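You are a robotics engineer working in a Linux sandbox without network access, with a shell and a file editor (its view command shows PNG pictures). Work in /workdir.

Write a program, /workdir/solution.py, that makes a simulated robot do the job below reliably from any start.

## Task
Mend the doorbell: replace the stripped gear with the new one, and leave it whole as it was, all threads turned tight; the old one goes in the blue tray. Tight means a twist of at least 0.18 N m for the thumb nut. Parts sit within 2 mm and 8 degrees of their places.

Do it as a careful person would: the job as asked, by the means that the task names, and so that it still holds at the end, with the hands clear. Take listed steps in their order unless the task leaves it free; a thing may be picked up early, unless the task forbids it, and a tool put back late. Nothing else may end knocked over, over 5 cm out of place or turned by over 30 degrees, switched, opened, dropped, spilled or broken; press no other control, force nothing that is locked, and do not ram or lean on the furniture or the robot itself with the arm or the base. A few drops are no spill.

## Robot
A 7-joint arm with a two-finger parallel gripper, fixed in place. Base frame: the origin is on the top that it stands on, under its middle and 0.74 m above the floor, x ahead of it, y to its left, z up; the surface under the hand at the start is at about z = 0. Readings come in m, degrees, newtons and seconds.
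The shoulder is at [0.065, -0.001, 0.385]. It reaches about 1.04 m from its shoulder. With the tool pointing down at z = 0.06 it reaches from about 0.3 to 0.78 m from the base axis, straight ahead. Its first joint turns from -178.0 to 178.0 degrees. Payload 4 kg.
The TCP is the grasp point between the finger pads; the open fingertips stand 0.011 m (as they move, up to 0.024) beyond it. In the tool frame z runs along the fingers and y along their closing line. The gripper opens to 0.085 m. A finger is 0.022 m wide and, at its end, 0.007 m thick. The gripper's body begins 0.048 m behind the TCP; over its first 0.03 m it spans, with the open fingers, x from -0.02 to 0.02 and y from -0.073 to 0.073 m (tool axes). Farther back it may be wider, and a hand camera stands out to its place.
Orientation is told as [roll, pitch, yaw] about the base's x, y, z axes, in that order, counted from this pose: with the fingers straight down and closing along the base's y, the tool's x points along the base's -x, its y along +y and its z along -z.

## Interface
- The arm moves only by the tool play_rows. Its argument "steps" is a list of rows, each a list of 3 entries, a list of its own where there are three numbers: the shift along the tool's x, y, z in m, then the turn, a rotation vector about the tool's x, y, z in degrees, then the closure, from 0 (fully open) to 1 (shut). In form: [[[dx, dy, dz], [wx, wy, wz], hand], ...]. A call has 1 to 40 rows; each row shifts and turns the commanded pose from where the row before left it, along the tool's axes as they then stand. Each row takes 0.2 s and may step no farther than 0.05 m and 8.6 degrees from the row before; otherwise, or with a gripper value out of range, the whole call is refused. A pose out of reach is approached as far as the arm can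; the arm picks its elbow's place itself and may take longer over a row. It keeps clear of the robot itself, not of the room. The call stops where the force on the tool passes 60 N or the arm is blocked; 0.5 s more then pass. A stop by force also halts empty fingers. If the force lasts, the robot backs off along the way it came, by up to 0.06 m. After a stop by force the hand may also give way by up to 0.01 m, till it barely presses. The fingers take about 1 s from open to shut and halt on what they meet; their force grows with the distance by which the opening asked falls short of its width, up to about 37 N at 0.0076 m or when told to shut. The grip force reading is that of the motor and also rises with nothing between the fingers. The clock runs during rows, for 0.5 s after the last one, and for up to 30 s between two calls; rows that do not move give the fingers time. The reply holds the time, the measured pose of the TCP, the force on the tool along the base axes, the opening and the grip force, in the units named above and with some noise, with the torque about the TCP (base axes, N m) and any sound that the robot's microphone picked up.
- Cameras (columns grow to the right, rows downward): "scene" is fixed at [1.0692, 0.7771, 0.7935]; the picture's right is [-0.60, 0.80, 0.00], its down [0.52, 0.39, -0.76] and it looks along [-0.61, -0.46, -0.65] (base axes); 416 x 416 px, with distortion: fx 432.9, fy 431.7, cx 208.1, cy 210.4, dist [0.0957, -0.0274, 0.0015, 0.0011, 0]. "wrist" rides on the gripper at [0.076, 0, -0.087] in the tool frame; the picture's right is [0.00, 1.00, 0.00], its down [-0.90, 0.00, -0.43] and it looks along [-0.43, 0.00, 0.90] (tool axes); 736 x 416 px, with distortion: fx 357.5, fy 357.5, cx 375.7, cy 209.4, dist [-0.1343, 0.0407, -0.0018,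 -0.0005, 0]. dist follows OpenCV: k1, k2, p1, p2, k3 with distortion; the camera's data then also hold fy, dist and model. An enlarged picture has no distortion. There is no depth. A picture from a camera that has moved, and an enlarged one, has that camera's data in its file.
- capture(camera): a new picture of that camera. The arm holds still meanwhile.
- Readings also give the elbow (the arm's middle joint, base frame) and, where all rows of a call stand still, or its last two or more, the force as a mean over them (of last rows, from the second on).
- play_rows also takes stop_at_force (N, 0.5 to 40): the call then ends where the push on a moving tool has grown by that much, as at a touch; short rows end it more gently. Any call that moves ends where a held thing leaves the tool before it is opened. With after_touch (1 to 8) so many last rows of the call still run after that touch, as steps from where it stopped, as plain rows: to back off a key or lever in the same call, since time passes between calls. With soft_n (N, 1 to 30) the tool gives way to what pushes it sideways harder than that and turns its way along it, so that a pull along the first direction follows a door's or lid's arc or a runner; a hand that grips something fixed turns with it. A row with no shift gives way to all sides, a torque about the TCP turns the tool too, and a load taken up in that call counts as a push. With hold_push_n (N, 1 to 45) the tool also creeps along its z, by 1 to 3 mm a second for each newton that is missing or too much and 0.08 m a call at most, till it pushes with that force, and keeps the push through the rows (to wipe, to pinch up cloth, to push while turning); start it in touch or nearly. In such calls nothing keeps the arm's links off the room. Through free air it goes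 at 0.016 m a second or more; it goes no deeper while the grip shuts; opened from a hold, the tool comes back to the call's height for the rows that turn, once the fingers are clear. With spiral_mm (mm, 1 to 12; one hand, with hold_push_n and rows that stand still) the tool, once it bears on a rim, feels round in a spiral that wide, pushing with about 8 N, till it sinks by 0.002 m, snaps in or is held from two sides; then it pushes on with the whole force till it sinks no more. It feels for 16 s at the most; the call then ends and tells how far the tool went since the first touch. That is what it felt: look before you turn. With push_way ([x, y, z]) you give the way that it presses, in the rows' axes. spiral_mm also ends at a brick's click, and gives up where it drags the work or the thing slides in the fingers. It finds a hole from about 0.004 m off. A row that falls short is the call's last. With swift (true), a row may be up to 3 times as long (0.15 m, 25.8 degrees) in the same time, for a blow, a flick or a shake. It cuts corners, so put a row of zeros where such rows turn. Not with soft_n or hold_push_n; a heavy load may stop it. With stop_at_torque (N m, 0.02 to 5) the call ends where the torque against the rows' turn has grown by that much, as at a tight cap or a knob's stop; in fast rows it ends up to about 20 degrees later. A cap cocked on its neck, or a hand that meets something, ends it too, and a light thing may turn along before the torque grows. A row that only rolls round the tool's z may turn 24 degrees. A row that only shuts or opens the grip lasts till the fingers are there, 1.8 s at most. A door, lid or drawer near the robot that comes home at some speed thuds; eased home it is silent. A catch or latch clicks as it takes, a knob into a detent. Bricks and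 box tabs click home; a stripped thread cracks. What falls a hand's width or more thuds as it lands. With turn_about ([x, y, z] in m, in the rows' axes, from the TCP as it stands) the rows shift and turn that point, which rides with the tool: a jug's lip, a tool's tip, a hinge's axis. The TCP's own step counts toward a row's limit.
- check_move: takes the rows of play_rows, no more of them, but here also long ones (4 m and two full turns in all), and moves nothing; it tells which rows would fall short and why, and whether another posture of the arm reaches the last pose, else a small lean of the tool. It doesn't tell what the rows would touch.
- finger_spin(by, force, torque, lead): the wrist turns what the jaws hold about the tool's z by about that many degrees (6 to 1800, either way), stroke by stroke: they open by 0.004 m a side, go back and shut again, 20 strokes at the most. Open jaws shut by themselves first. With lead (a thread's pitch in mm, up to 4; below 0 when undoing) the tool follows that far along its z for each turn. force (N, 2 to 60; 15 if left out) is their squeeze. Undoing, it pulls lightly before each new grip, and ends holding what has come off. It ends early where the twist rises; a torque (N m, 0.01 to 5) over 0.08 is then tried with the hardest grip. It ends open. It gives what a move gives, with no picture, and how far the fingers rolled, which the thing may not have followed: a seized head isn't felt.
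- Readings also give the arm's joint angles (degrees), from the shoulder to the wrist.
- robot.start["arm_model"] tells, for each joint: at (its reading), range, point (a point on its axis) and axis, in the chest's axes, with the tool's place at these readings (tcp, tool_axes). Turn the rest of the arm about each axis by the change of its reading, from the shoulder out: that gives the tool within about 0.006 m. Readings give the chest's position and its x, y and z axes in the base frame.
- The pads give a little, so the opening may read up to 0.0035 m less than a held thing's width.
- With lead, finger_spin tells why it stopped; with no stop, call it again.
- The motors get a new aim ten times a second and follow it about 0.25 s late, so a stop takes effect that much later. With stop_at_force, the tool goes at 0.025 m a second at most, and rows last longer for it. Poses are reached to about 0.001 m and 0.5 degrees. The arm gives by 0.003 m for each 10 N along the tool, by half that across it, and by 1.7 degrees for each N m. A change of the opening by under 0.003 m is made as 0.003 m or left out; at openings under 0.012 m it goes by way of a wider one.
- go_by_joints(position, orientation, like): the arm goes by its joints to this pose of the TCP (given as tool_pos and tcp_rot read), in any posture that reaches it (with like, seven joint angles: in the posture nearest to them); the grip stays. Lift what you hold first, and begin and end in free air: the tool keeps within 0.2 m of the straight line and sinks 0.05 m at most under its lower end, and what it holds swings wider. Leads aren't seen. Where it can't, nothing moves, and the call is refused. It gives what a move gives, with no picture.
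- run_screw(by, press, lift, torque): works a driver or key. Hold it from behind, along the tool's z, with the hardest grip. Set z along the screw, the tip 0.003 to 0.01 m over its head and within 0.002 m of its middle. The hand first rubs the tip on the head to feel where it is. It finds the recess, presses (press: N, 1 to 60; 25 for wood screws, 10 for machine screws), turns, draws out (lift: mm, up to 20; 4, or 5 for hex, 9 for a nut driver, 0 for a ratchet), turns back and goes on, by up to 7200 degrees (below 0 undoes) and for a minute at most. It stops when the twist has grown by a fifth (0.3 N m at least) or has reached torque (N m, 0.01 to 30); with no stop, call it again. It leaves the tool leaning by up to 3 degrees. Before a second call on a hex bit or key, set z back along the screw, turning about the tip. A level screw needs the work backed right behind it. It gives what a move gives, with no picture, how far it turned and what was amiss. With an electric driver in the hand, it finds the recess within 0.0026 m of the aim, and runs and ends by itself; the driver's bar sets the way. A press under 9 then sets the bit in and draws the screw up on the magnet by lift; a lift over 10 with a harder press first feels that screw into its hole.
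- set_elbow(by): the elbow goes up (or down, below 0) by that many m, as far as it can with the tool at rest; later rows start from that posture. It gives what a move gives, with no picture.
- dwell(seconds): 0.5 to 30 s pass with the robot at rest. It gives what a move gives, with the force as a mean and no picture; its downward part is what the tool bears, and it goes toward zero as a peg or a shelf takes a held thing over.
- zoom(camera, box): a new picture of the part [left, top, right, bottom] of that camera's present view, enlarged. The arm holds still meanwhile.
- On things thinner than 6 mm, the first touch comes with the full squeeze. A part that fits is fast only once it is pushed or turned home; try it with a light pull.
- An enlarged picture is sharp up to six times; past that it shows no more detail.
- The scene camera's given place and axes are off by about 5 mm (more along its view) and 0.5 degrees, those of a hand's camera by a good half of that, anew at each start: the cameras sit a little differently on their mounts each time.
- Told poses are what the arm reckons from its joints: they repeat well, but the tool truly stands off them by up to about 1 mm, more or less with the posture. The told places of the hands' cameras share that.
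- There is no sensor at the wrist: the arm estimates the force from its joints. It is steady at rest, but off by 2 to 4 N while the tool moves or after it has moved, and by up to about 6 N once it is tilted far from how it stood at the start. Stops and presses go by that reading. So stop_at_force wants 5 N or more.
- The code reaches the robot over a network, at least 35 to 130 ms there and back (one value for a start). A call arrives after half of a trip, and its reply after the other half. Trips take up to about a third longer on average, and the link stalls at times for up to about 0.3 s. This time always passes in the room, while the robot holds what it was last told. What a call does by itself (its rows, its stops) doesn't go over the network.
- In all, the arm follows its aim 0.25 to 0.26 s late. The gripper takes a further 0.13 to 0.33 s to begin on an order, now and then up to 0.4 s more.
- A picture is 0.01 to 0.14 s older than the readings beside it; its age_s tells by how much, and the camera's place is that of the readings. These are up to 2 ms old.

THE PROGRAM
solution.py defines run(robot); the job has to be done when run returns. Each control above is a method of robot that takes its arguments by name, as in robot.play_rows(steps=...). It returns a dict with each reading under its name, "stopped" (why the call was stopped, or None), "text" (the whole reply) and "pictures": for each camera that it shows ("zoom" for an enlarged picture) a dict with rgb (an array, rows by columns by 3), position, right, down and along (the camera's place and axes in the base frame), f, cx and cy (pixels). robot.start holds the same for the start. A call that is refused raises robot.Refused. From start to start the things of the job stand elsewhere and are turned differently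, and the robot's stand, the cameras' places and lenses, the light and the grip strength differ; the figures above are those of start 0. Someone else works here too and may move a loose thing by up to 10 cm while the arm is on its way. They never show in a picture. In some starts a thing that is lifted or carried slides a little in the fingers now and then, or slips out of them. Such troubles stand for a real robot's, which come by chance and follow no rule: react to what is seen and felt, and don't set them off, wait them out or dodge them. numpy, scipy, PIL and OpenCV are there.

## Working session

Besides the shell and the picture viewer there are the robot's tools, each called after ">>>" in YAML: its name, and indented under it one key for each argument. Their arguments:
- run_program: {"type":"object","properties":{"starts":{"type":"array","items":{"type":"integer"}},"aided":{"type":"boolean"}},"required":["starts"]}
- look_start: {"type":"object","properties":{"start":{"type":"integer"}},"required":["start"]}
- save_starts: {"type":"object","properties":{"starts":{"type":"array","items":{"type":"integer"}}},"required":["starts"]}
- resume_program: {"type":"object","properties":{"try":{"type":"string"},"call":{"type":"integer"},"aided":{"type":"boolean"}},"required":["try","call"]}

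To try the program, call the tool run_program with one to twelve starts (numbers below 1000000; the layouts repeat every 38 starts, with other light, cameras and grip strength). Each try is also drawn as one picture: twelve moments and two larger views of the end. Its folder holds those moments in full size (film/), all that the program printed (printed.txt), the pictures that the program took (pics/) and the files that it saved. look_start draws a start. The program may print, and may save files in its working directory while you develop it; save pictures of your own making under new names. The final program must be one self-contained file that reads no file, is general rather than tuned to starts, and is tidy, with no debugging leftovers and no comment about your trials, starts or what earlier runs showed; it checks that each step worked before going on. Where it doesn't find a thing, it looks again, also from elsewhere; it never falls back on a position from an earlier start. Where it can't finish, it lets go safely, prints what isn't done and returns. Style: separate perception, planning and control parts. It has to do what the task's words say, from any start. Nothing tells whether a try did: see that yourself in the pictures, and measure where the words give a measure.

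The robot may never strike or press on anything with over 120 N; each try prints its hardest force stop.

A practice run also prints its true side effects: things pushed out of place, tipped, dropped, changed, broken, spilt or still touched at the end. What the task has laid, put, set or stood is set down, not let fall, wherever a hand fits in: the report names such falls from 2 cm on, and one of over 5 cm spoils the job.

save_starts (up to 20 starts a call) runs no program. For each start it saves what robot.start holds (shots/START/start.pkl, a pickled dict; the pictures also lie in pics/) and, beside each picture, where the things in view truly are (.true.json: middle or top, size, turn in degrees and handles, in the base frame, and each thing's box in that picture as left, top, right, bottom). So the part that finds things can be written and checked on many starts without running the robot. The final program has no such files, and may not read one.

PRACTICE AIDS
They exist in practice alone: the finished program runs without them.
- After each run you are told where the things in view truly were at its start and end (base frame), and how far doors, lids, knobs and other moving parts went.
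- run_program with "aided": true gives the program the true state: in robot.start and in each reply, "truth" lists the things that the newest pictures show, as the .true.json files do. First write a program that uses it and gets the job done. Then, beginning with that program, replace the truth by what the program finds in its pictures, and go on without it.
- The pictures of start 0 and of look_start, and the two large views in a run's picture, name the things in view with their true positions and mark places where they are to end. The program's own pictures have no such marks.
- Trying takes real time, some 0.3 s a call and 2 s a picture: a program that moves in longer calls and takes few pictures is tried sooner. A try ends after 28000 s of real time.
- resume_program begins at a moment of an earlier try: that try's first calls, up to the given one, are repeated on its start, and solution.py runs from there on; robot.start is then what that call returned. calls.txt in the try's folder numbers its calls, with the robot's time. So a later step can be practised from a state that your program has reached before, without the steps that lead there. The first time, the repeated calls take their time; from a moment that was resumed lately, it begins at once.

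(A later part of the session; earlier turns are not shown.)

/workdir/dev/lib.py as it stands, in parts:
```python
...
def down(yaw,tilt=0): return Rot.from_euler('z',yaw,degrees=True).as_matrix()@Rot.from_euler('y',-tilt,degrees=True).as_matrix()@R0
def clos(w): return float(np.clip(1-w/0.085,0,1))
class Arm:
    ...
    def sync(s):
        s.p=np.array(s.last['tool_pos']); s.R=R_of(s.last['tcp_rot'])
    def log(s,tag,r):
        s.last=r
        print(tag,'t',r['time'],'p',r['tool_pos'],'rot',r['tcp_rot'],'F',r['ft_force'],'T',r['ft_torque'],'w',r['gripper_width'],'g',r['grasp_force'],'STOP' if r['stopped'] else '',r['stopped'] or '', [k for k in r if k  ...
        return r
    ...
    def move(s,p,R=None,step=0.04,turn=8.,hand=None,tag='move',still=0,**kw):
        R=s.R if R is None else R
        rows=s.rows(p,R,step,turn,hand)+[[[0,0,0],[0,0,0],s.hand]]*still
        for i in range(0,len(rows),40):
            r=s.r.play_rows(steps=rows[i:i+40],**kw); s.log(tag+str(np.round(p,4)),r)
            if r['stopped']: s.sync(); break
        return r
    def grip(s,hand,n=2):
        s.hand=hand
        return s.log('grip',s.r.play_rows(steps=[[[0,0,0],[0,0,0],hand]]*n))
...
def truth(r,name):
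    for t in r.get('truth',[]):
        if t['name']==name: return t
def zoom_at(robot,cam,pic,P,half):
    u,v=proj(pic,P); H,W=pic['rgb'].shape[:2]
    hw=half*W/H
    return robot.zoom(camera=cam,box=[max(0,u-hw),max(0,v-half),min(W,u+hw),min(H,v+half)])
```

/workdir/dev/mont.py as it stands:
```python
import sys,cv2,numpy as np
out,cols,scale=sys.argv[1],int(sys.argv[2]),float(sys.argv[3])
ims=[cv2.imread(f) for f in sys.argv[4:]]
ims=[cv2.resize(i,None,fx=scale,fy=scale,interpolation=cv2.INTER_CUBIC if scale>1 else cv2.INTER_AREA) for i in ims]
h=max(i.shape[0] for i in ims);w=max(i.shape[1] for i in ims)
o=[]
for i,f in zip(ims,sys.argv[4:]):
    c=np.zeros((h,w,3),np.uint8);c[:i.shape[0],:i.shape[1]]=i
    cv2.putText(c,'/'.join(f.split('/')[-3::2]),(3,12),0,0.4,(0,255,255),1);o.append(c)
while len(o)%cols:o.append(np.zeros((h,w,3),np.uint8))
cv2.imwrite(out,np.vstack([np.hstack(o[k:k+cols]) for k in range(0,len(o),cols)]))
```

View /workdir/dev/a.png

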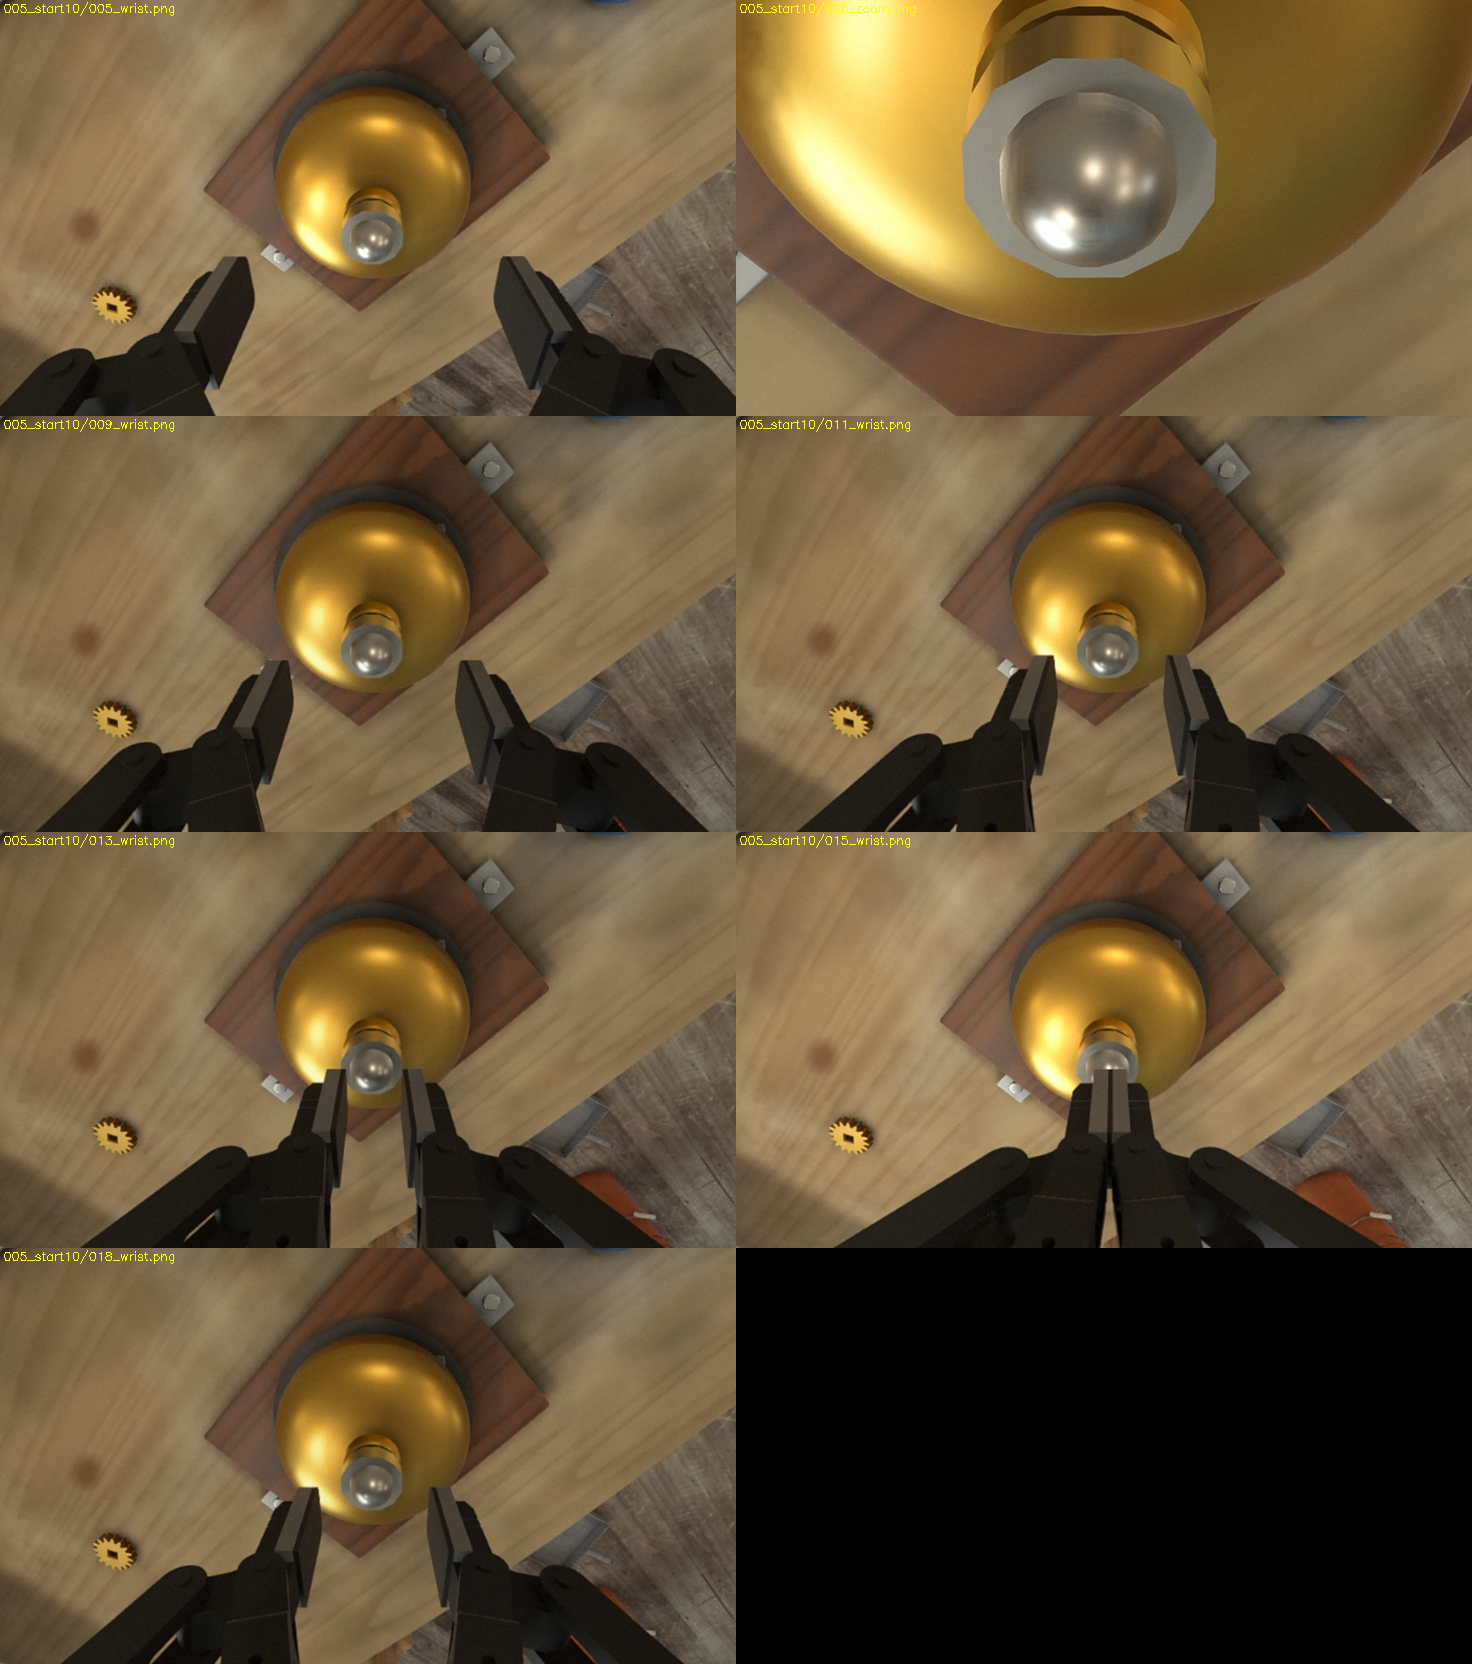

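```bash
cd /workdir; sed -i "s/, \[k for k in r if k not in s.r.start\])/, {k:r[k] for k in r if k not in KN})/; s/^R0=/KN=['stopped','text','time','tool_pos','tcp_rot','ft_force','ft_torque','gripper_width','grasp_force','joint angles','elbow','chest position','chest axes','pictures','truth','mean force',\"joints allow a turn about the tool's z of\"]\nR0=/" dev/lib.py
cat > dev/e1.py <<'E'
def run(robot):
    r=robot.dwell(seconds=0.5); robot.start=r
    a=Arm(robot,clos(0.039))
    n=np.array([0.566,-0.127,0.094])
    for i in range(3):
        r=robot.finger_spin(by=-1800,force=30,lead=-1.0); a.log('spin',r); print(r['text'][-200:]); print(truth(r,'thumb nut'))
        if r['gripper_width']<0.03: break
    r=robot.capture(camera='scene'); sc=r['pictures']['scene']
    z=zoom_at(robot,'scene',sc,n,35); print(truth(z,'thumb nut'))
    a.sync(); a.hand=1.
    a.move(a.p+[0,0,0.04],step=0.01)
    z=zoom_at(robot,'scene',sc,n+[0,0,0.01],35); print(truth(z,'thumb nut'))
    r=robot.capture(camera='wrist')
    a.move([0.70,-0.15,0.16],down(-20))
    a.move([0.70,-0.15,0.04])
    a.move([0.70,-0.15,0.015],step=0.005,stop_at_force=6)
    r=robot.capture(camera='wrist'); print(truth(r,'thumb nut'))
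    a.grip(clos(0.045))
    a.move([0.70,-0.15,0.16])
    a.move([n[0],n[1],0.16],down(0))
    r=robot.capture(camera='wrist'); print(truth(r,'thumb nut'))
    zoom_at(robot,'wrist',r['pictures']['wrist'],[n[0],n[1],0.085],50)
    a.move([n[0],n[1],0.11])
    a.move([n[0],n[1],0.08],step=0.005,stop_at_force=6)
    z=zoom_at(robot,'scene',sc,n,35)
E
cat dev/lib.py dev/e1.py > solution.py
```

```text
(no output)
```

>>> resume_program:
  try: "runs/005_start10"
  call: 21
  aided: true

```text
start 10: the program ran to its end; ended at 279 s after 21 calls; force stops 0; side effects: db gong is still touched; picture: runs/006_start10/film.png
truly, at the start (base frame, m): new gear middle [0.687, -0.348, 0.004], turned -108.0 degrees; brass gong middle [0.566, -0.127, 0.059], turned 135.0 degrees; thumb nut middle [0.566, -0.127, 0.094], turned 135.0 degrees; scrap top [0.389, 0.021, 0.004], turned 131.0 degrees; leaflet middle [0.292, -0.223, 0.133], turned 118.0 degrees; blue tray middle [0.389, 0.021, 0.013], turned 131.0 degrees
truly, at the end (base frame, m): new gear middle [0.687, -0.348, 0.004], turned -108.0 degrees; brass gong middle [0.566, -0.127, 0.059], turned 135.0 degrees; thumb nut middle [0.566, -0.127, 0.1], turned 144.0 degrees; scrap top [0.389, 0.021, 0.004], turned 131.0 degrees; blue tray middle [0.389, 0.021, 0.013], turned 131.0 degrees; leaflet middle [0.292, -0.223, 0.133], turned 118.0 degrees
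 144.0, 'tilt': 0, 'foot_top_z': [0.088, 0.113]}
{'name': 'thumb nut', 'centre': [0.566, -0.127, 0.1], 'size': [0.026, 0.026, 0.024], 'yaw': 144.0, 'tilt': 0, 'foot_top_z': [0.088, 0.113]}
move[ 0.5651 -0.1278  0.1575] t 265.2 p [0.5654, -0.128, 0.1581] rot [0.0, -1.1, -103.9] F [0.9, 0.6, 0.2] T [-0.01, 0.46, 0.17] w 0.0 g 30.4   {}
{'name': 'thumb nut', 'centre': [0.566, -0.127, 0.1], 'size': [0.026, 0.026, 0.024], 'yaw': 144.0, 'tilt': 0, 'foot_top_z': [0.088, 0.113]}
move[ 0.7  -0.15  0.16] t 268.2 p [0.7001, -0.1502, 0.1592] rot [-0.1, 0.1, -19.7] F [-0.6, 0.2, -0.4] T [-0.25, 0.02, 0.08] w 0.0 g 30.5   {}
move[ 0.7  -0.15  0.04] t 269.5 p [0.6999, -0.1502, 0.0392] rot [-0.2, 0.0, -19.9] F [-1.5, 1.0, -0.7] T [0.01, 0.03, 0.06] w 0.0 g 30.3   {}
move[ 0.7   -0.15   0.015] t 271.1 p [0.7003, -0.1505, 0.0234] rot [-0.2, 0.0, -19.9] F [-2.8, 0.3, 1.1] T [0.03, -0.03, 0.11] w 0.0 g 30.8 STOP stopped in row 5: the force on the tool changed by as much as was asked; the commanded pose now lies on the row's line, as far along as the tool got {'stopped in row 5': "the force on the tool changed by as much as was asked; the commanded pose now lies on the row's line, as far along as the tool got"}
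{'name': 'thumb nut', 'centre': [0.566, -0.127, 0.1], 'size': [0.026, 0.026, 0.024], 'yaw': 144.0, 'tilt': 0, 'foot_top_z': [0.088, 0.113]}
grip t 273.0 p [0.7005, -0.1505, 0.0236] rot [-0.2, 0.0, -19.9] F [-2.1, -0.8, 0.1] T [0.15, -0.28, 0.13] w 0.0449 g 0.0   {}
move[ 0.7  -0.15  0.16] t 274.4 p [0.6997, -0.1504, 0.1601] rot [-0.1, 0.0, -19.9] F [-1.3, 0.8, -0.9] T [0.05, -0.11, 0.0] w 0.0449 g 0.0   {}
move[ 0.566 -0.127  0.16 ] t 275.9 p [0.5651, -0.1274, 0.1604] rot [0.0, -0.3, -0.1] F [0.3, -0.5, 0.2] T [0.03, 0.32, 0.1] w 0.0449 g 0.0   {}
{'name': 'thumb nut', 'centre': [0.566, -0.127, 0.1], 'size': [0.026, 0.026, 0.024], 'yaw': 144.0, 'tilt': 0, 'foot_top_z': [0.088, 0.113]}
move[ 0.566 -0.127  0.11 ] t 277.0 p [0.5659, -0.1271, 0.1105] rot [0.0, -0.1, -0.1] F [-1.6, 1.1, -1.8] T [-0.26, 0.04, 0.19] w 0.0449 g 0.1   {}
move[ 0.566 -0.127  0.08 ] t 278.7 p [0.5656, -0.1267, 0.092] rot [0.0, -0.1, -0.1] F [-0.4, 1.5, 0.8] T [-0.21, 0.19, 0.05] w 0.0449 g 0.0 STOP stopped in row 6: the force on the tool changed by as much as was asked; the commanded pose now lies on the row's line, as far along as the tool got {'stopped in row 6': "the force on the tool changed by as much as was asked; the commanded pose now lies on the row's line, as far along as the tool got"}
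```

```bash
cd /workdir; head -c 4000 runs/006_start10/printed.txt; cat runs/006_start10/calls.txt | sed -n 20,50p;  python3 dev/mont.py dev/a.png 3 0.8 $(ls runs/006_start10/pics/*zoom.png | tail -5)
```

```text
spin t 120.9 p [0.5656, -0.1278, 0.1134] rot [-0.1, 0.6, 10.3] F [-1.2, -1.2, -1.1] T [0.2, -0.05, 0.01] w 0.0389 g 0.1   {'fingers rolled': -910.0, 'strokes': 6}
, -47.1, 88.7, 50.8, 55.4, 166.3]
elbow: [0.3341, -0.2369, 0.6001]
chest position: [-0.0, 0.0, 0.3848]
chest axes: [[1.0, 0.0, 0.0], [0.0, 1.0, 0.0], [0.0, 0.0, 1.0]]
fingers rolled: -910.0
strokes: 6
{'name': 'thumb nut', 'centre': [0.566, -0.127, 0.098], 'size': [0.026, 0.026, 0.024], 'yaw': -35.0, 'tilt': 0, 'foot_top_z': [0.086, 0.11]}
spin t 192.6 p [0.5652, -0.1275, 0.1156] rot [-0.6, 0.8, 10.2] F [-0.6, 0.1, 0.4] T [-0.02, 0.0, 0.25] w 0.0389 g 0.1   {'fingers rolled': -720.0, 'strokes': 5}
, -45.8, 88.8, 49.8, 55.0, 166.5]
elbow: [0.3339, -0.2311, 0.6049]
chest position: [-0.0, 0.0, 0.3848]
chest axes: [[1.0, 0.0, 0.0], [0.0, 1.0, 0.0], [0.0, 0.0, 1.0]]
fingers rolled: -720.0
strokes: 5
{'name': 'thumb nut', 'centre': [0.566, -0.127, 0.1], 'size': [0.026, 0.026, 0.024], 'yaw': -37.0, 'tilt': 0, 'foot_top_z': [0.088, 0.112]}
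spin t 263.5 p [0.5651, -0.1278, 0.1175] rot [-0.1, -1.1, -103.8] F [-1.1, -0.8, -1.5] T [0.07, -0.03, 0.15] w 0.0396 g 0.0   {'fingers rolled': -429.0, 'strokes': 7}
5, -18.8, 89.9, 22.8, 43.7, 71.8]
elbow: [0.3511, -0.1409, 0.6542]
chest position: [-0.0, 0.0, 0.3848]
chest axes: [[1.0, 0.0, 0.0], [0.0, 1.0, 0.0], [0.0, 0.0, 1.0]]
fingers rolled: -429.0
strokes: 7
{'name': 'thumb nut', 'centre': [0.566, -0.127, 0.1], 'size': [0.026, 0.026, 0.024], 'yaw': 144.0, 'tilt': 0, 'foot_top_z': [0.088, 0.113]}
{'name': 'thumb nut', 'centre': [0.566, -0.127, 0.1], 'size': [0.026, 0.026, 0.024], 'yaw': 144.0, 'tilt': 0, 'foot_top_z': [0.088, 0.113]}
move[ 0.5651 -0.1278  0.1575] t 265.2 p [0.5654, -0.128, 0.1581] rot [0.0, -1.1, -103.9] F [0.9, 0.6, 0.2] T [-0.01, 0.46, 0.17] w 0.0 g 30.4   {}
{'name': 'thumb nut', 'centre': [0.566, -0.127, 0.1], 'size': [0.026, 0.026, 0.024], 'yaw': 144.0, 'tilt': 0, 'foot_top_z': [0.088, 0.113]}
move[ 0.7  -0.15  0.16] t 268.2 p [0.7001, -0.1502, 0.1592] rot [-0.1, 0.1, -19.7] F [-0.6, 0.2, -0.4] T [-0.25, 0.02, 0.08] w 0.0 g 30.5   {}
move[ 0.7  -0.15  0.04] t 269.5 p [0.6999, -0.1502, 0.0392] rot [-0.2, 0.0, -19.9] F [-1.5, 1.0, -0.7] T [0.01, 0.03, 0.06] w 0.0 g 30.3   {}
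move[ 0.7   -0.15   0.015] t 271.1 p [0.7003, -0.1505, 0.0234] rot [-0.2, 0.0, -19.9] F [-2.8, 0.3, 1.1] T [0.03, -0.03, 0.11] w 0.0 g 30.8 STOP stopped in row 5: the force on the tool changed by as much as was asked; the commanded pose now lies on the row's line, as far along as the tool got {'stopped in row 5': "the force on the tool changed by as much as was asked; the commanded pose now lies on the row's line, as far along as the tool got"}
{'name': 'thumb nut', 'centre': [0.566, -0.127, 0.1], 'size': [0.026, 0.026, 0.024], 'yaw': 144.0, 'tilt': 0, 'foot_top_z': [0.088, 0.113]}
grip t 273.0 p [0.7005, -0.1505, 0.0236] rot [-0.2, 0.0, -19.9] F [-2.1, -0.8, 0.1] T [0.15, -0.28, 0.13] w 0.0449 g 0.0   {}
move[ 0.7  -0.15  0.16] t 274.4 p [0.6997, -0.1504, 0.1601] rot [-0.1, 0.0, -19.9] F [-1.3, 0.8, -0.9] T [0.05, -0.11, 0.0] w 0.0449 g 0.0   {}
move[ 0.566 -0.127  0.16 ] t 275.9 p [0.5651, -0.1274, 0.1604] rot [0.0, -0.3, -0.1] F [0.3, -0.5, 0.2] T [0.03, 0.32, 0.1] w 0.0449 g 0.0   {}
{'name': 'thumb nut', 'centre': [0.566, -0.127, 0.1], 'size': [0.026, 0.026, 0.024], 'yaw': 144.0, 'tilt': 0, 'foot_top_z': [0.088, 0.113]}
move[ 0.566 -0.127  0.11 ] t 277.0 p [0.5659, -0.1271, 0.1105] rot [0.0, -0.1, -0.1] F [-1.6, 1.1, -1.8] T [-0.26, 0.04, 0.19] w 0.0449 g 0.1   {}
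move[ 0.566 -0.127  0.08 ] t 278.7 p [0.5656, -0.1267, 0.092] rot [0.0, -0.1, -0.1] F [-0.4, 1.5, 0.8] T [-0.21, 0.19, 0.05] w 0.0449 g 0.0 STOP stopped in row 6: the force on the tool changed by as much as was asked; the commanded pose now lies on the row's line, as far along as the tool got {'stopped in row 6': "the force on the tool changed by as much as was asked; the commanded pose now lies on the row's line, as far along as the tool got"}
20 42.0 s finger_spin
21 42.1 s zoom
22 43.1 s dwell
23 120.9 s finger_spin
24 192.6 s finger_spin
25 263.5 s finger_spin
26 263.6 s capture
27 263.6 s zoom
28 265.2 s play_rows
29 265.3 s zoom
30 265.4 s capture
31 268.2 s play_rows
32 269.5 s play_rows
33 271.1 s play_rows
34 271.2 s capture
35 273.0 s play_rows
36 274.4 s play_rows
37 275.9 s play_rows
38 275.9 s capture
39 276.0 s zoom
40 277.0 s play_rows
41 278.7 s play_rows
42 278.8 s zoom
```

View /workdir/dev/a.png

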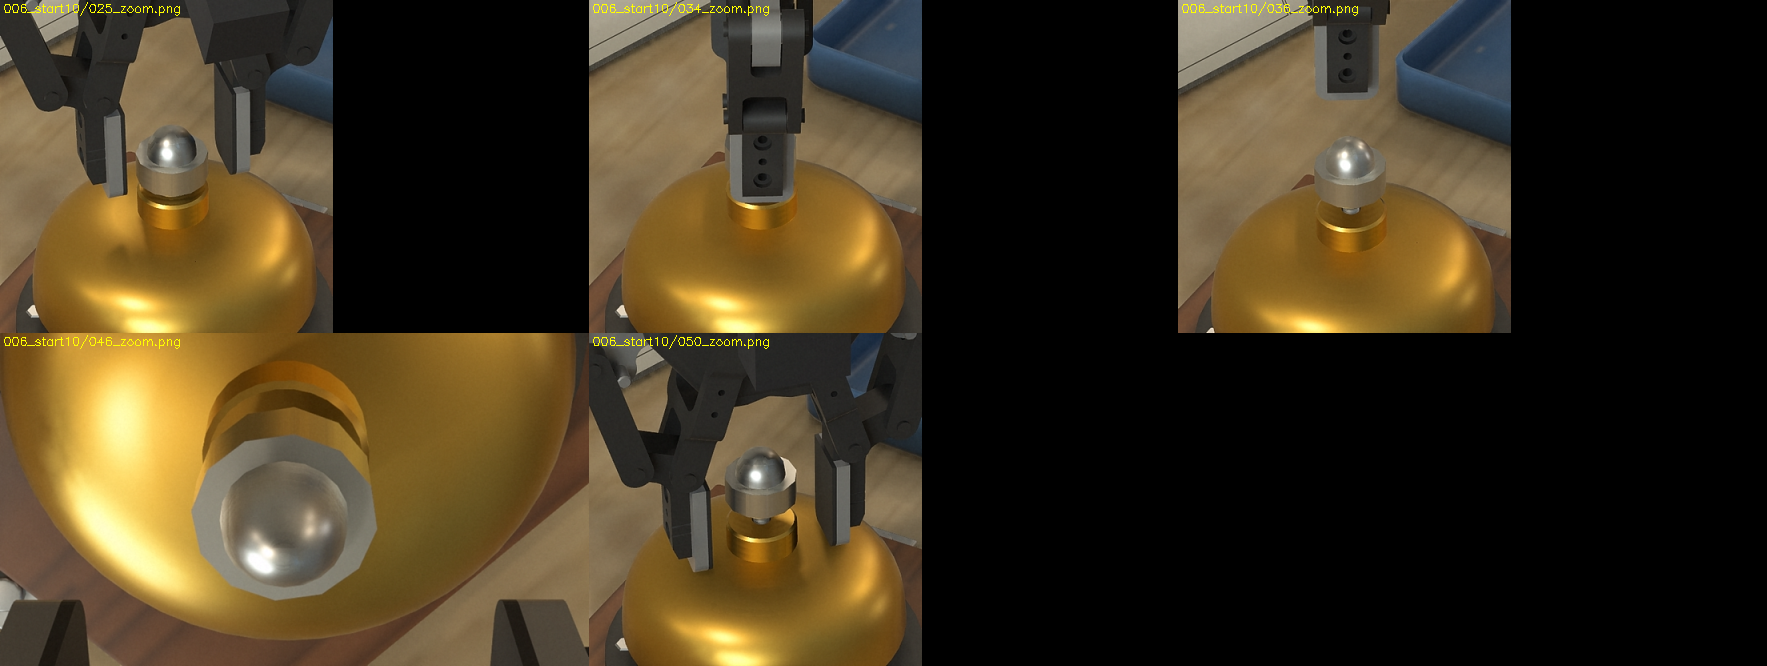

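```bash
cd /workdir; sed -i "s/r\['stopped'\] or '', {k:r\[k\] for k in r if k not in KN}/(r['stopped'] or '')[:70], {k:r[k] for k in r if k not in KN and not k.startswith('stopped')}/" dev/lib.py
cat >> dev/lib.py <<'E'
def tr(r,*names):
    for t in r.get('truth',[]):
        if (t['name'] in names) or (not names and t['name'] not in('scrap','leaflet','blue tray','maple block','walnut strip')): print('   TRUE',{k:v for k,v in t.items() if k!='box'})
E
cat > dev/e1.py <<'E'
def run(robot):
    a=Arm(robot,clos(0.039))
    n=np.array([0.566,-0.127,0.094])
    sc=robot.capture(camera='scene')['pictures']['scene']
    a.move([0.5658,-0.127,0.115],down(-30))
    for i in range(4):
        r=robot.finger_spin(by=-720,force=30,lead=-1.0); a.log('spin',r); print(r['text'][-100:]); tr(r,'thumb nut')
        if r['gripper_width']<0.03: break
    a.sync(); a.grip(1.)
    a.move(a.p+[0,0,0.04],step=0.01,stop_at_force=10)
    z=zoom_at(robot,'scene',sc,n+[0,0,0.01],35); tr(z)
    r=robot.capture(camera='wrist')
E
cat dev/lib.py dev/e1.py > solution.py
```

```text
(no output)
```

>>> resume_program:
  try: "runs/006_start10"
  call: 25
  aided: true

```text
start 10: the program ran to its end; ended at 545 s after 10 calls; force stops 0; side effects: db nut is still touched; picture: runs/007_start10/film.png
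truly, at the start (base frame, m): new gear middle [0.687, -0.348, 0.004], turned -108.0 degrees; brass gong middle [0.566, -0.127, 0.059], turned 135.0 degrees; thumb nut middle [0.566, -0.127, 0.094], turned 135.0 degrees; scrap top [0.389, 0.021, 0.004], turned 131.0 degrees; leaflet middle [0.292, -0.223, 0.133], turned 118.0 degrees; blue tray middle [0.389, 0.021, 0.013], turned 131.0 degrees
truly, at the end (base frame, m): new gear middle [0.687, -0.348, 0.004], turned -108.0 degrees; brass gong middle [0.566, -0.127, 0.059], turned 135.0 degrees; thumb nut middle [0.565, -0.127, 0.1], turned 145.0 degrees; scrap top [0.389, 0.021, 0.004], turned 131.0 degrees; blue tray middle [0.389, 0.021, 0.013], turned 131.0 degrees; leaflet middle [0.292, -0.223, 0.133], turned 118.0 degrees
[-1.6, 0.9, -0.4] T [0.01, -0.06, -0.08] w 0.0396 g 0.1   {}
spin t 330.6 p [0.5653, -0.1279, 0.1176] rot [0.3, 0.0, 8.7] F [-1.0, -1.2, 0.2] T [0.08, 0.01, 0.22] w 0.0389 g 0.0   {'fingers rolled': -581.0, 'strokes': 5}
8]
chest axes: [[1.0, 0.0, 0.0], [0.0, 1.0, 0.0], [0.0, 0.0, 1.0]]
fingers rolled: -581.0
strokes: 5
   TRUE {'name': 'thumb nut', 'centre': [0.566, -0.127, 0.1], 'size': [0.026, 0.026, 0.024], 'yaw': 144.0, 'tilt': 0, 'foot_top_z': [0.088, 0.113]}
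spin t 394.0 p [0.5652, -0.1278, 0.1182] rot [0.4, 0.5, 7.7] F [-2.0, 0.7, 0.7] T [-0.08, -0.35, 0.03] w 0.0389 g 0.0   {'fingers rolled': -541.0, 'strokes': 5}
8]
chest axes: [[1.0, 0.0, 0.0], [0.0, 1.0, 0.0], [0.0, 0.0, 1.0]]
fingers rolled: -541.0
strokes: 5
   TRUE {'name': 'thumb nut', 'centre': [0.566, -0.127, 0.1], 'size': [0.026, 0.026, 0.024], 'yaw': 144.0, 'tilt': 0, 'foot_top_z': [0.088, 0.113]}
spin t 473.4 p [0.5651, -0.1277, 0.1191] rot [0.2, 0.0, -162.8] F [-0.6, -0.1, -0.8] T [-0.05, -0.12, 0.02] w 0.0389 g 0.1   {'fingers rolled': -372.0, 'strokes': 7}
8]
chest axes: [[1.0, 0.0, 0.0], [0.0, 1.0, 0.0], [0.0, 0.0, 1.0]]
fingers rolled: -372.0
strokes: 7
   TRUE {'name': 'thumb nut', 'centre': [0.566, -0.127, 0.1], 'size': [0.026, 0.026, 0.024], 'yaw': 144.0, 'tilt': 0, 'foot_top_z': [0.088, 0.113]}
spin t 542.1 p [0.5643, -0.1281, 0.1222] rot [0.4, -0.7, 5.0] F [-0.4, -0.7, -0.8] T [0.06, 0.08, 0.2] w 0.0389 g 0.1   {'fingers rolled': -711.0, 'strokes': 6}
8]
chest axes: [[1.0, 0.0, 0.0], [0.0, 1.0, 0.0], [0.0, 0.0, 1.0]]
fingers rolled: -711.0
strokes: 6
   TRUE {'name': 'thumb nut', 'centre': [0.566, -0.127, 0.1], 'size': [0.026, 0.026, 0.024], 'yaw': 144.0, 'tilt': 0, 'foot_top_z': [0.088, 0.113]}
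grip t 543.7 p [0.5643, -0.1281, 0.1222] rot [0.4, -0.7, 5.0] F [-0.3, -0.8, -0.7] T [0.08, 0.09, 0.2] w 0.026 g 37.8   {}
move[ 0.5643 -0.1281  0.1622] t 544.8 p [0.5642, -0.1282, 0.1224] rot [0.4, -0.7, 5.0] F [-0.7, -0.1, -0.2] T [-0.07, -0.13, 0.09] w 0.026 g 37.9 STOP stopped in row 2: the force on the tool changed by as much as was aske {}
   TRUE {'name': 'new gear', 'centre': [0.687, -0.348, 0.004], 'size': [0.036, 0.036, 0.008], 'yaw': -108.0, 'tilt': 0, 'foot_top_z': [0.0, 0.008]}
   TRUE {'name': 'brass gong', 'centre': [0.566, -0.127, 0.059], 'size': [0.106, 0.106, 0.046], 'yaw': 135.0, 'tilt': 0, 'foot_top_z': [0.036, 0.082]}
   TRUE {'name': 'thumb nut', 'centre': [0.565, -0.127, 0.1], 'size': [0.026, 0.026, 0.024], 'yaw': 145.0, 'tilt': 1, 'foot_top_z': [0.088, 0.113]}
```

```bash
cd /workdir; cat runs/007_start10/printed.txt
```

```text
move[ 0.5658 -0.127   0.115 ] t 266.2 p [0.5662, -0.127, 0.1155] rot [0.1, 0.0, -30.0] F [-1.6, 0.9, -0.4] T [0.01, -0.06, -0.08] w 0.0396 g 0.1   {}
spin t 330.6 p [0.5653, -0.1279, 0.1176] rot [0.3, 0.0, 8.7] F [-1.0, -1.2, 0.2] T [0.08, 0.01, 0.22] w 0.0389 g 0.0   {'fingers rolled': -581.0, 'strokes': 5}
8]
chest axes: [[1.0, 0.0, 0.0], [0.0, 1.0, 0.0], [0.0, 0.0, 1.0]]
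fingers rolled: -581.0
strokes: 5
   TRUE {'name': 'thumb nut', 'centre': [0.566, -0.127, 0.1], 'size': [0.026, 0.026, 0.024], 'yaw': 144.0, 'tilt': 0, 'foot_top_z': [0.088, 0.113]}
spin t 394.0 p [0.5652, -0.1278, 0.1182] rot [0.4, 0.5, 7.7] F [-2.0, 0.7, 0.7] T [-0.08, -0.35, 0.03] w 0.0389 g 0.0   {'fingers rolled': -541.0, 'strokes': 5}
8]
chest axes: [[1.0, 0.0, 0.0], [0.0, 1.0, 0.0], [0.0, 0.0, 1.0]]
fingers rolled: -541.0
strokes: 5
   TRUE {'name': 'thumb nut', 'centre': [0.566, -0.127, 0.1], 'size': [0.026, 0.026, 0.024], 'yaw': 144.0, 'tilt': 0, 'foot_top_z': [0.088, 0.113]}
spin t 473.4 p [0.5651, -0.1277, 0.1191] rot [0.2, 0.0, -162.8] F [-0.6, -0.1, -0.8] T [-0.05, -0.12, 0.02] w 0.0389 g 0.1   {'fingers rolled': -372.0, 'strokes': 7}
8]
chest axes: [[1.0, 0.0, 0.0], [0.0, 1.0, 0.0], [0.0, 0.0, 1.0]]
fingers rolled: -372.0
strokes: 7
   TRUE {'name': 'thumb nut', 'centre': [0.566, -0.127, 0.1], 'size': [0.026, 0.026, 0.024], 'yaw': 144.0, 'tilt': 0, 'foot_top_z': [0.088, 0.113]}
spin t 542.1 p [0.5643, -0.1281, 0.1222] rot [0.4, -0.7, 5.0] F [-0.4, -0.7, -0.8] T [0.06, 0.08, 0.2] w 0.0389 g 0.1   {'fingers rolled': -711.0, 'strokes': 6}
8]
chest axes: [[1.0, 0.0, 0.0], [0.0, 1.0, 0.0], [0.0, 0.0, 1.0]]
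fingers rolled: -711.0
strokes: 6
   TRUE {'name': 'thumb nut', 'centre': [0.566, -0.127, 0.1], 'size': [0.026, 0.026, 0.024], 'yaw': 144.0, 'tilt': 0, 'foot_top_z': [0.088, 0.113]}
grip t 543.7 p [0.5643, -0.1281, 0.1222] rot [0.4, -0.7, 5.0] F [-0.3, -0.8, -0.7] T [0.08, 0.09, 0.2] w 0.026 g 37.8   {}
move[ 0.5643 -0.1281  0.1622] t 544.8 p [0.5642, -0.1282, 0.1224] rot [0.4, -0.7, 5.0] F [-0.7, -0.1, -0.2] T [-0.07, -0.13, 0.09] w 0.026 g 37.9 STOP stopped in row 2: the force on the tool changed by as much as was aske {}
   TRUE {'name': 'new gear', 'centre': [0.687, -0.348, 0.004], 'size': [0.036, 0.036, 0.008], 'yaw': -108.0, 'tilt': 0, 'foot_top_z': [0.0, 0.008]}
   TRUE {'name': 'brass gong', 'centre': [0.566, -0.127, 0.059], 'size': [0.106, 0.106, 0.046], 'yaw': 135.0, 'tilt': 0, 'foot_top_z': [0.036, 0.082]}
   TRUE {'name': 'thumb nut', 'centre': [0.565, -0.127, 0.1], 'size': [0.026, 0.026, 0.024], 'yaw': 145.0, 'tilt': 1, 'foot_top_z': [0.088, 0.113]}
```

```bash
cd /workdir; cat > dev/e1.py <<'E'
def run(robot):
    a=Arm(robot,clos(0.039))
    n=np.array([0.566,-0.127,0.094])
    sc=robot.capture(camera='scene')['pictures']['scene']
    a.move([0.5658,-0.127,0.115],down(-100))
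    a.grip(1.)
    for i in range(1,5):
        r=a.move(a.p,down(-100+8*i),still=2); tr(r,'thumb nut')
    for i in range(1,6):
        r=a.move(a.p+[0,0,0.001],still=2); tr(r,'thumb nut')
    for i in range(1,4):
        r=a.move(a.p,down(-68+8*i),still=2); tr(r,'thumb nut')
    z=zoom_at(robot,'scene',sc,n+[0,0,0.01],35); tr(z)
E
cat dev/lib.py dev/e1.py > solution.py
```

```text
(no output)
```

>>> resume_program:
  try: "runs/006_start10"
  call: 25
  aided: true

```text
start 10: the program ran to its end; ended at 281 s after 16 calls; force stops 0; side effects: db nut is still touched; picture: runs/008_start10/film.png
truly, at the start (base frame, m): new gear middle [0.687, -0.348, 0.004], turned -108.0 degrees; brass gong middle [0.566, -0.127, 0.059], turned 135.0 degrees; thumb nut middle [0.566, -0.127, 0.094], turned 135.0 degrees; scrap top [0.389, 0.021, 0.004], turned 131.0 degrees; leaflet middle [0.292, -0.223, 0.133], turned 118.0 degrees; blue tray middle [0.389, 0.021, 0.013], turned 131.0 degrees
truly, at the end (base frame, m): new gear middle [0.687, -0.348, 0.004], turned -108.0 degrees; brass gong middle [0.566, -0.127, 0.059], turned 135.0 degrees; thumb nut middle [0.567, -0.127, 0.105], turned 168.0 degrees; scrap top [0.389, 0.021, 0.004], turned 131.0 degrees; blue tray middle [0.389, 0.021, 0.013], turned 131.0 degrees; leaflet middle [0.292, -0.223, 0.133], turned 118.0 degrees
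] rot [-0.3, 0.1, -68.0] F [-3.6, -0.9, -1.1] T [-0.15, 0.25, 0.03] w 0.0256 g 37.6   {}
   TRUE {'name': 'thumb nut', 'centre': [0.566, -0.127, 0.102], 'size': [0.026, 0.026, 0.024], 'yaw': 144.0, 'tilt': 0, 'foot_top_z': [0.089, 0.114]}
move[ 0.5658 -0.127   0.118 ] t 274.4 p [0.5664, -0.127, 0.1184] rot [-0.2, 0.1, -68.1] F [-1.6, -0.5, -2.1] T [0.02, 0.02, 0.14] w 0.0256 g 38.0   {}
   TRUE {'name': 'thumb nut', 'centre': [0.567, -0.127, 0.104], 'size': [0.026, 0.026, 0.024], 'yaw': 144.0, 'tilt': 0, 'foot_top_z': [0.091, 0.116]}
move[ 0.5658 -0.127   0.119 ] t 275.5 p [0.5663, -0.127, 0.1189] rot [-0.2, 0.1, -68.1] F [-2.2, -0.8, -1.2] T [0.15, -0.12, 0.12] w 0.0256 g 37.7   {}
   TRUE {'name': 'thumb nut', 'centre': [0.567, -0.127, 0.104], 'size': [0.026, 0.026, 0.024], 'yaw': 144.0, 'tilt': 0, 'foot_top_z': [0.092, 0.117]}
move[ 0.5658 -0.127   0.12  ] t 276.7 p [0.566, -0.1272, 0.1198] rot [-0.2, 0.1, -68.1] F [-2.0, -0.6, -0.9] T [0.02, -0.07, 0.18] w 0.0256 g 38.3   {}
   TRUE {'name': 'thumb nut', 'centre': [0.567, -0.127, 0.105], 'size': [0.026, 0.026, 0.024], 'yaw': 144.0, 'tilt': 0, 'foot_top_z': [0.093, 0.118]}
move[ 0.5658 -0.127   0.12  ] t 278.1 p [0.5659, -0.1272, 0.1196] rot [-0.1, 0.1, -60.1] F [-0.5, -0.2, -0.6] T [-0.27, -0.03, -0.03] w 0.0256 g 37.8   {}
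   TRUE {'name': 'thumb nut', 'centre': [0.567, -0.127, 0.105], 'size': [0.026, 0.026, 0.024], 'yaw': 152.0, 'tilt': 0, 'foot_top_z': [0.093, 0.117]}
move[ 0.5658 -0.127   0.12  ] t 279.2 p [0.5659, -0.127, 0.1199] rot [-0.1, 0.1, -51.8] F [-1.3, 1.4, -2.3] T [-0.27, 0.08, 0.16] w 0.0256 g 37.5   {}
   TRUE {'name': 'thumb nut', 'centre': [0.567, -0.127, 0.105], 'size': [0.026, 0.026, 0.024], 'yaw': 160.0, 'tilt': 0, 'foot_top_z': [0.093, 0.118]}
move[ 0.5658 -0.127   0.12  ] t 280.6 p [0.566, -0.1271, 0.1197] rot [0.0, 0.0, -43.9] F [-1.8, 1.7, -1.0] T [-0.32, -0.02, 0.02] w 0.0256 g 38.3   {}
   TRUE {'name': 'thumb nut', 'centre': [0.567, -0.127, 0.105], 'size': [0.026, 0.026, 0.024], 'yaw': 168.0, 'tilt': 0, 'foot_top_z': [0.093, 0.118]}
   TRUE {'name': 'new gear', 'centre': [0.687, -0.348, 0.004], 'size': [0.036, 0.036, 0.008], 'yaw': -108.0, 'tilt': 0, 'foot_top_z': [0.0, 0.008]}
   TRUE {'name': 'brass gong', 'centre': [0.566, -0.127, 0.059], 'size': [0.106, 0.106, 0.046], 'yaw': 135.0, 'tilt': 0, 'foot_top_z': [0.036, 0.082]}
   TRUE {'name': 'thumb nut', 'centre': [0.567, -0.127, 0.105], 'size': [0.026, 0.026, 0.024], 'yaw': 168.0, 'tilt': 0, 'foot_top_z': [0.093, 0.118]}
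```

```bash
cd /workdir; cat $(ls -d runs/* | tail -1)/printed.txt | head -20
```

```text
move[ 0.5658 -0.127   0.115 ] t 264.4 p [0.5661, -0.1271, 0.1153] rot [0.0, -0.2, -100.2] F [-0.2, 1.2, -1.8] T [-0.17, 0.13, 0.1] w 0.0396 g 0.1   {}
grip t 265.9 p [0.5653, -0.1271, 0.1154] rot [-0.1, -0.2, -100.2] F [-2.0, 1.5, -1.4] T [-0.12, 0.25, 0.05] w 0.026 g 38.1   {}
move[ 0.5658 -0.127   0.115 ] t 267.3 p [0.5652, -0.1268, 0.1153] rot [-0.1, 0.2, -92.4] F [-4.6, 0.2, -0.1] T [0.06, -0.21, -0.19] w 0.0256 g 38.1   {}
   TRUE {'name': 'thumb nut', 'centre': [0.566, -0.127, 0.1], 'size': [0.026, 0.026, 0.024], 'yaw': 144.0, 'tilt': 0, 'foot_top_z': [0.088, 0.113]}
move[ 0.5658 -0.127   0.115 ] t 268.5 p [0.5651, -0.1263, 0.1151] rot [-0.3, 0.2, -84.8] F [-3.1, 0.6, 1.3] T [0.14, 0.45, -0.12] w 0.026 g 37.8   {}
   TRUE {'name': 'thumb nut', 'centre': [0.566, -0.127, 0.1], 'size': [0.026, 0.026, 0.024], 'yaw': 144.0, 'tilt': 0, 'foot_top_z': [0.088, 0.113]}
move[ 0.5658 -0.127   0.115 ] t 269.7 p [0.5649, -0.1268, 0.115] rot [-0.1, 0.1, -76.3] F [-4.9, 0.1, -0.2] T [0.02, -0.06, 0.08] w 0.026 g 37.7   {}
   TRUE {'name': 'thumb nut', 'centre': [0.566, -0.127, 0.1], 'size': [0.026, 0.026, 0.024], 'yaw': 144.0, 'tilt': 0, 'foot_top_z': [0.088, 0.113]}
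move[ 0.5658 -0.127   0.115 ] t 270.8 p [0.5649, -0.1273, 0.1149] rot [-0.3, 0.1, -68.4] F [-5.1, -0.7, 0.9] T [-0.09, 0.08, -0.24] w 0.0256 g 37.8   {}
   TRUE {'name': 'thumb nut', 'centre': [0.566, -0.127, 0.1], 'size': [0.026, 0.026, 0.024], 'yaw': 144.0, 'tilt': 0, 'foot_top_z': [0.088, 0.113]}
move[ 0.5658 -0.127   0.116 ] t 272.0 p [0.5649, -0.1273, 0.1149] rot [-0.3, 0.1, -68.4] F [-4.4, -1.0, 0.2] T [-0.09, 0.1, -0.2] w 0.0256 g 37.9   {}
   TRUE {'name': 'thumb nut', 'centre': [0.566, -0.127, 0.1], 'size': [0.026, 0.026, 0.024], 'yaw': 144.0, 'tilt': 0, 'foot_top_z': [0.088, 0.113]}
move[ 0.5658 -0.127   0.117 ] t 273.2 p [0.5654, -0.1273, 0.1163] rot [-0.3, 0.1, -68.0] F [-3.6, -0.9, -1.1] T [-0.15, 0.25, 0.03] w 0.0256 g 37.6   {}
   TRUE {'name': 'thumb nut', 'centre': [0.566, -0.127, 0.102], 'size': [0.026, 0.026, 0.024], 'yaw': 144.0, 'tilt': 0, 'foot_top_z': [0.089, 0.114]}
move[ 0.5658 -0.127   0.118 ] t 274.4 p [0.5664, -0.127, 0.1184] rot [-0.2, 0.1, -68.1] F [-1.6, -0.5, -2.1] T [0.02, 0.02, 0.14] w 0.0256 g 38.0   {}
   TRUE {'name': 'thumb nut', 'centre': [0.567, -0.127, 0.104], 'size': [0.026, 0.026, 0.024], 'yaw': 144.0, 'tilt': 0, 'foot_top_z': [0.091, 0.116]}
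move[ 0.5658 -0.127   0.119 ] t 275.5 p [0.5663, -0.127, 0.1189] rot [-0.2, 0.1, -68.1] F [-2.2, -0.8, -1.2] T [0.15, -0.12, 0.12] w 0.0256 g 37.7   {}
   TRUE {'name': 'thumb nut', 'centre': [0.567, -0.127, 0.104], 'size': [0.026, 0.026, 0.024], 'yaw': 144.0, 'tilt': 0, 'foot_top_z': [0.092, 0.117]}
move[ 0.5658 -0.127   0.12  ] t 276.7 p [0.566, -0.1272, 0.1198] rot [-0.2, 0.1, -68.1] F [-2.0, -0.6, -0.9] T [0.02, -0.07, 0.18] w 0.0256 g 38.3   {}
   TRUE {'name': 'thumb nut', 'centre': [0.567, -0.127, 0.105], 'size': [0.026, 0.026, 0.024], 'yaw': 144.0, 'tilt': 0, 'foot_top_z': [0.093, 0.118]}
```

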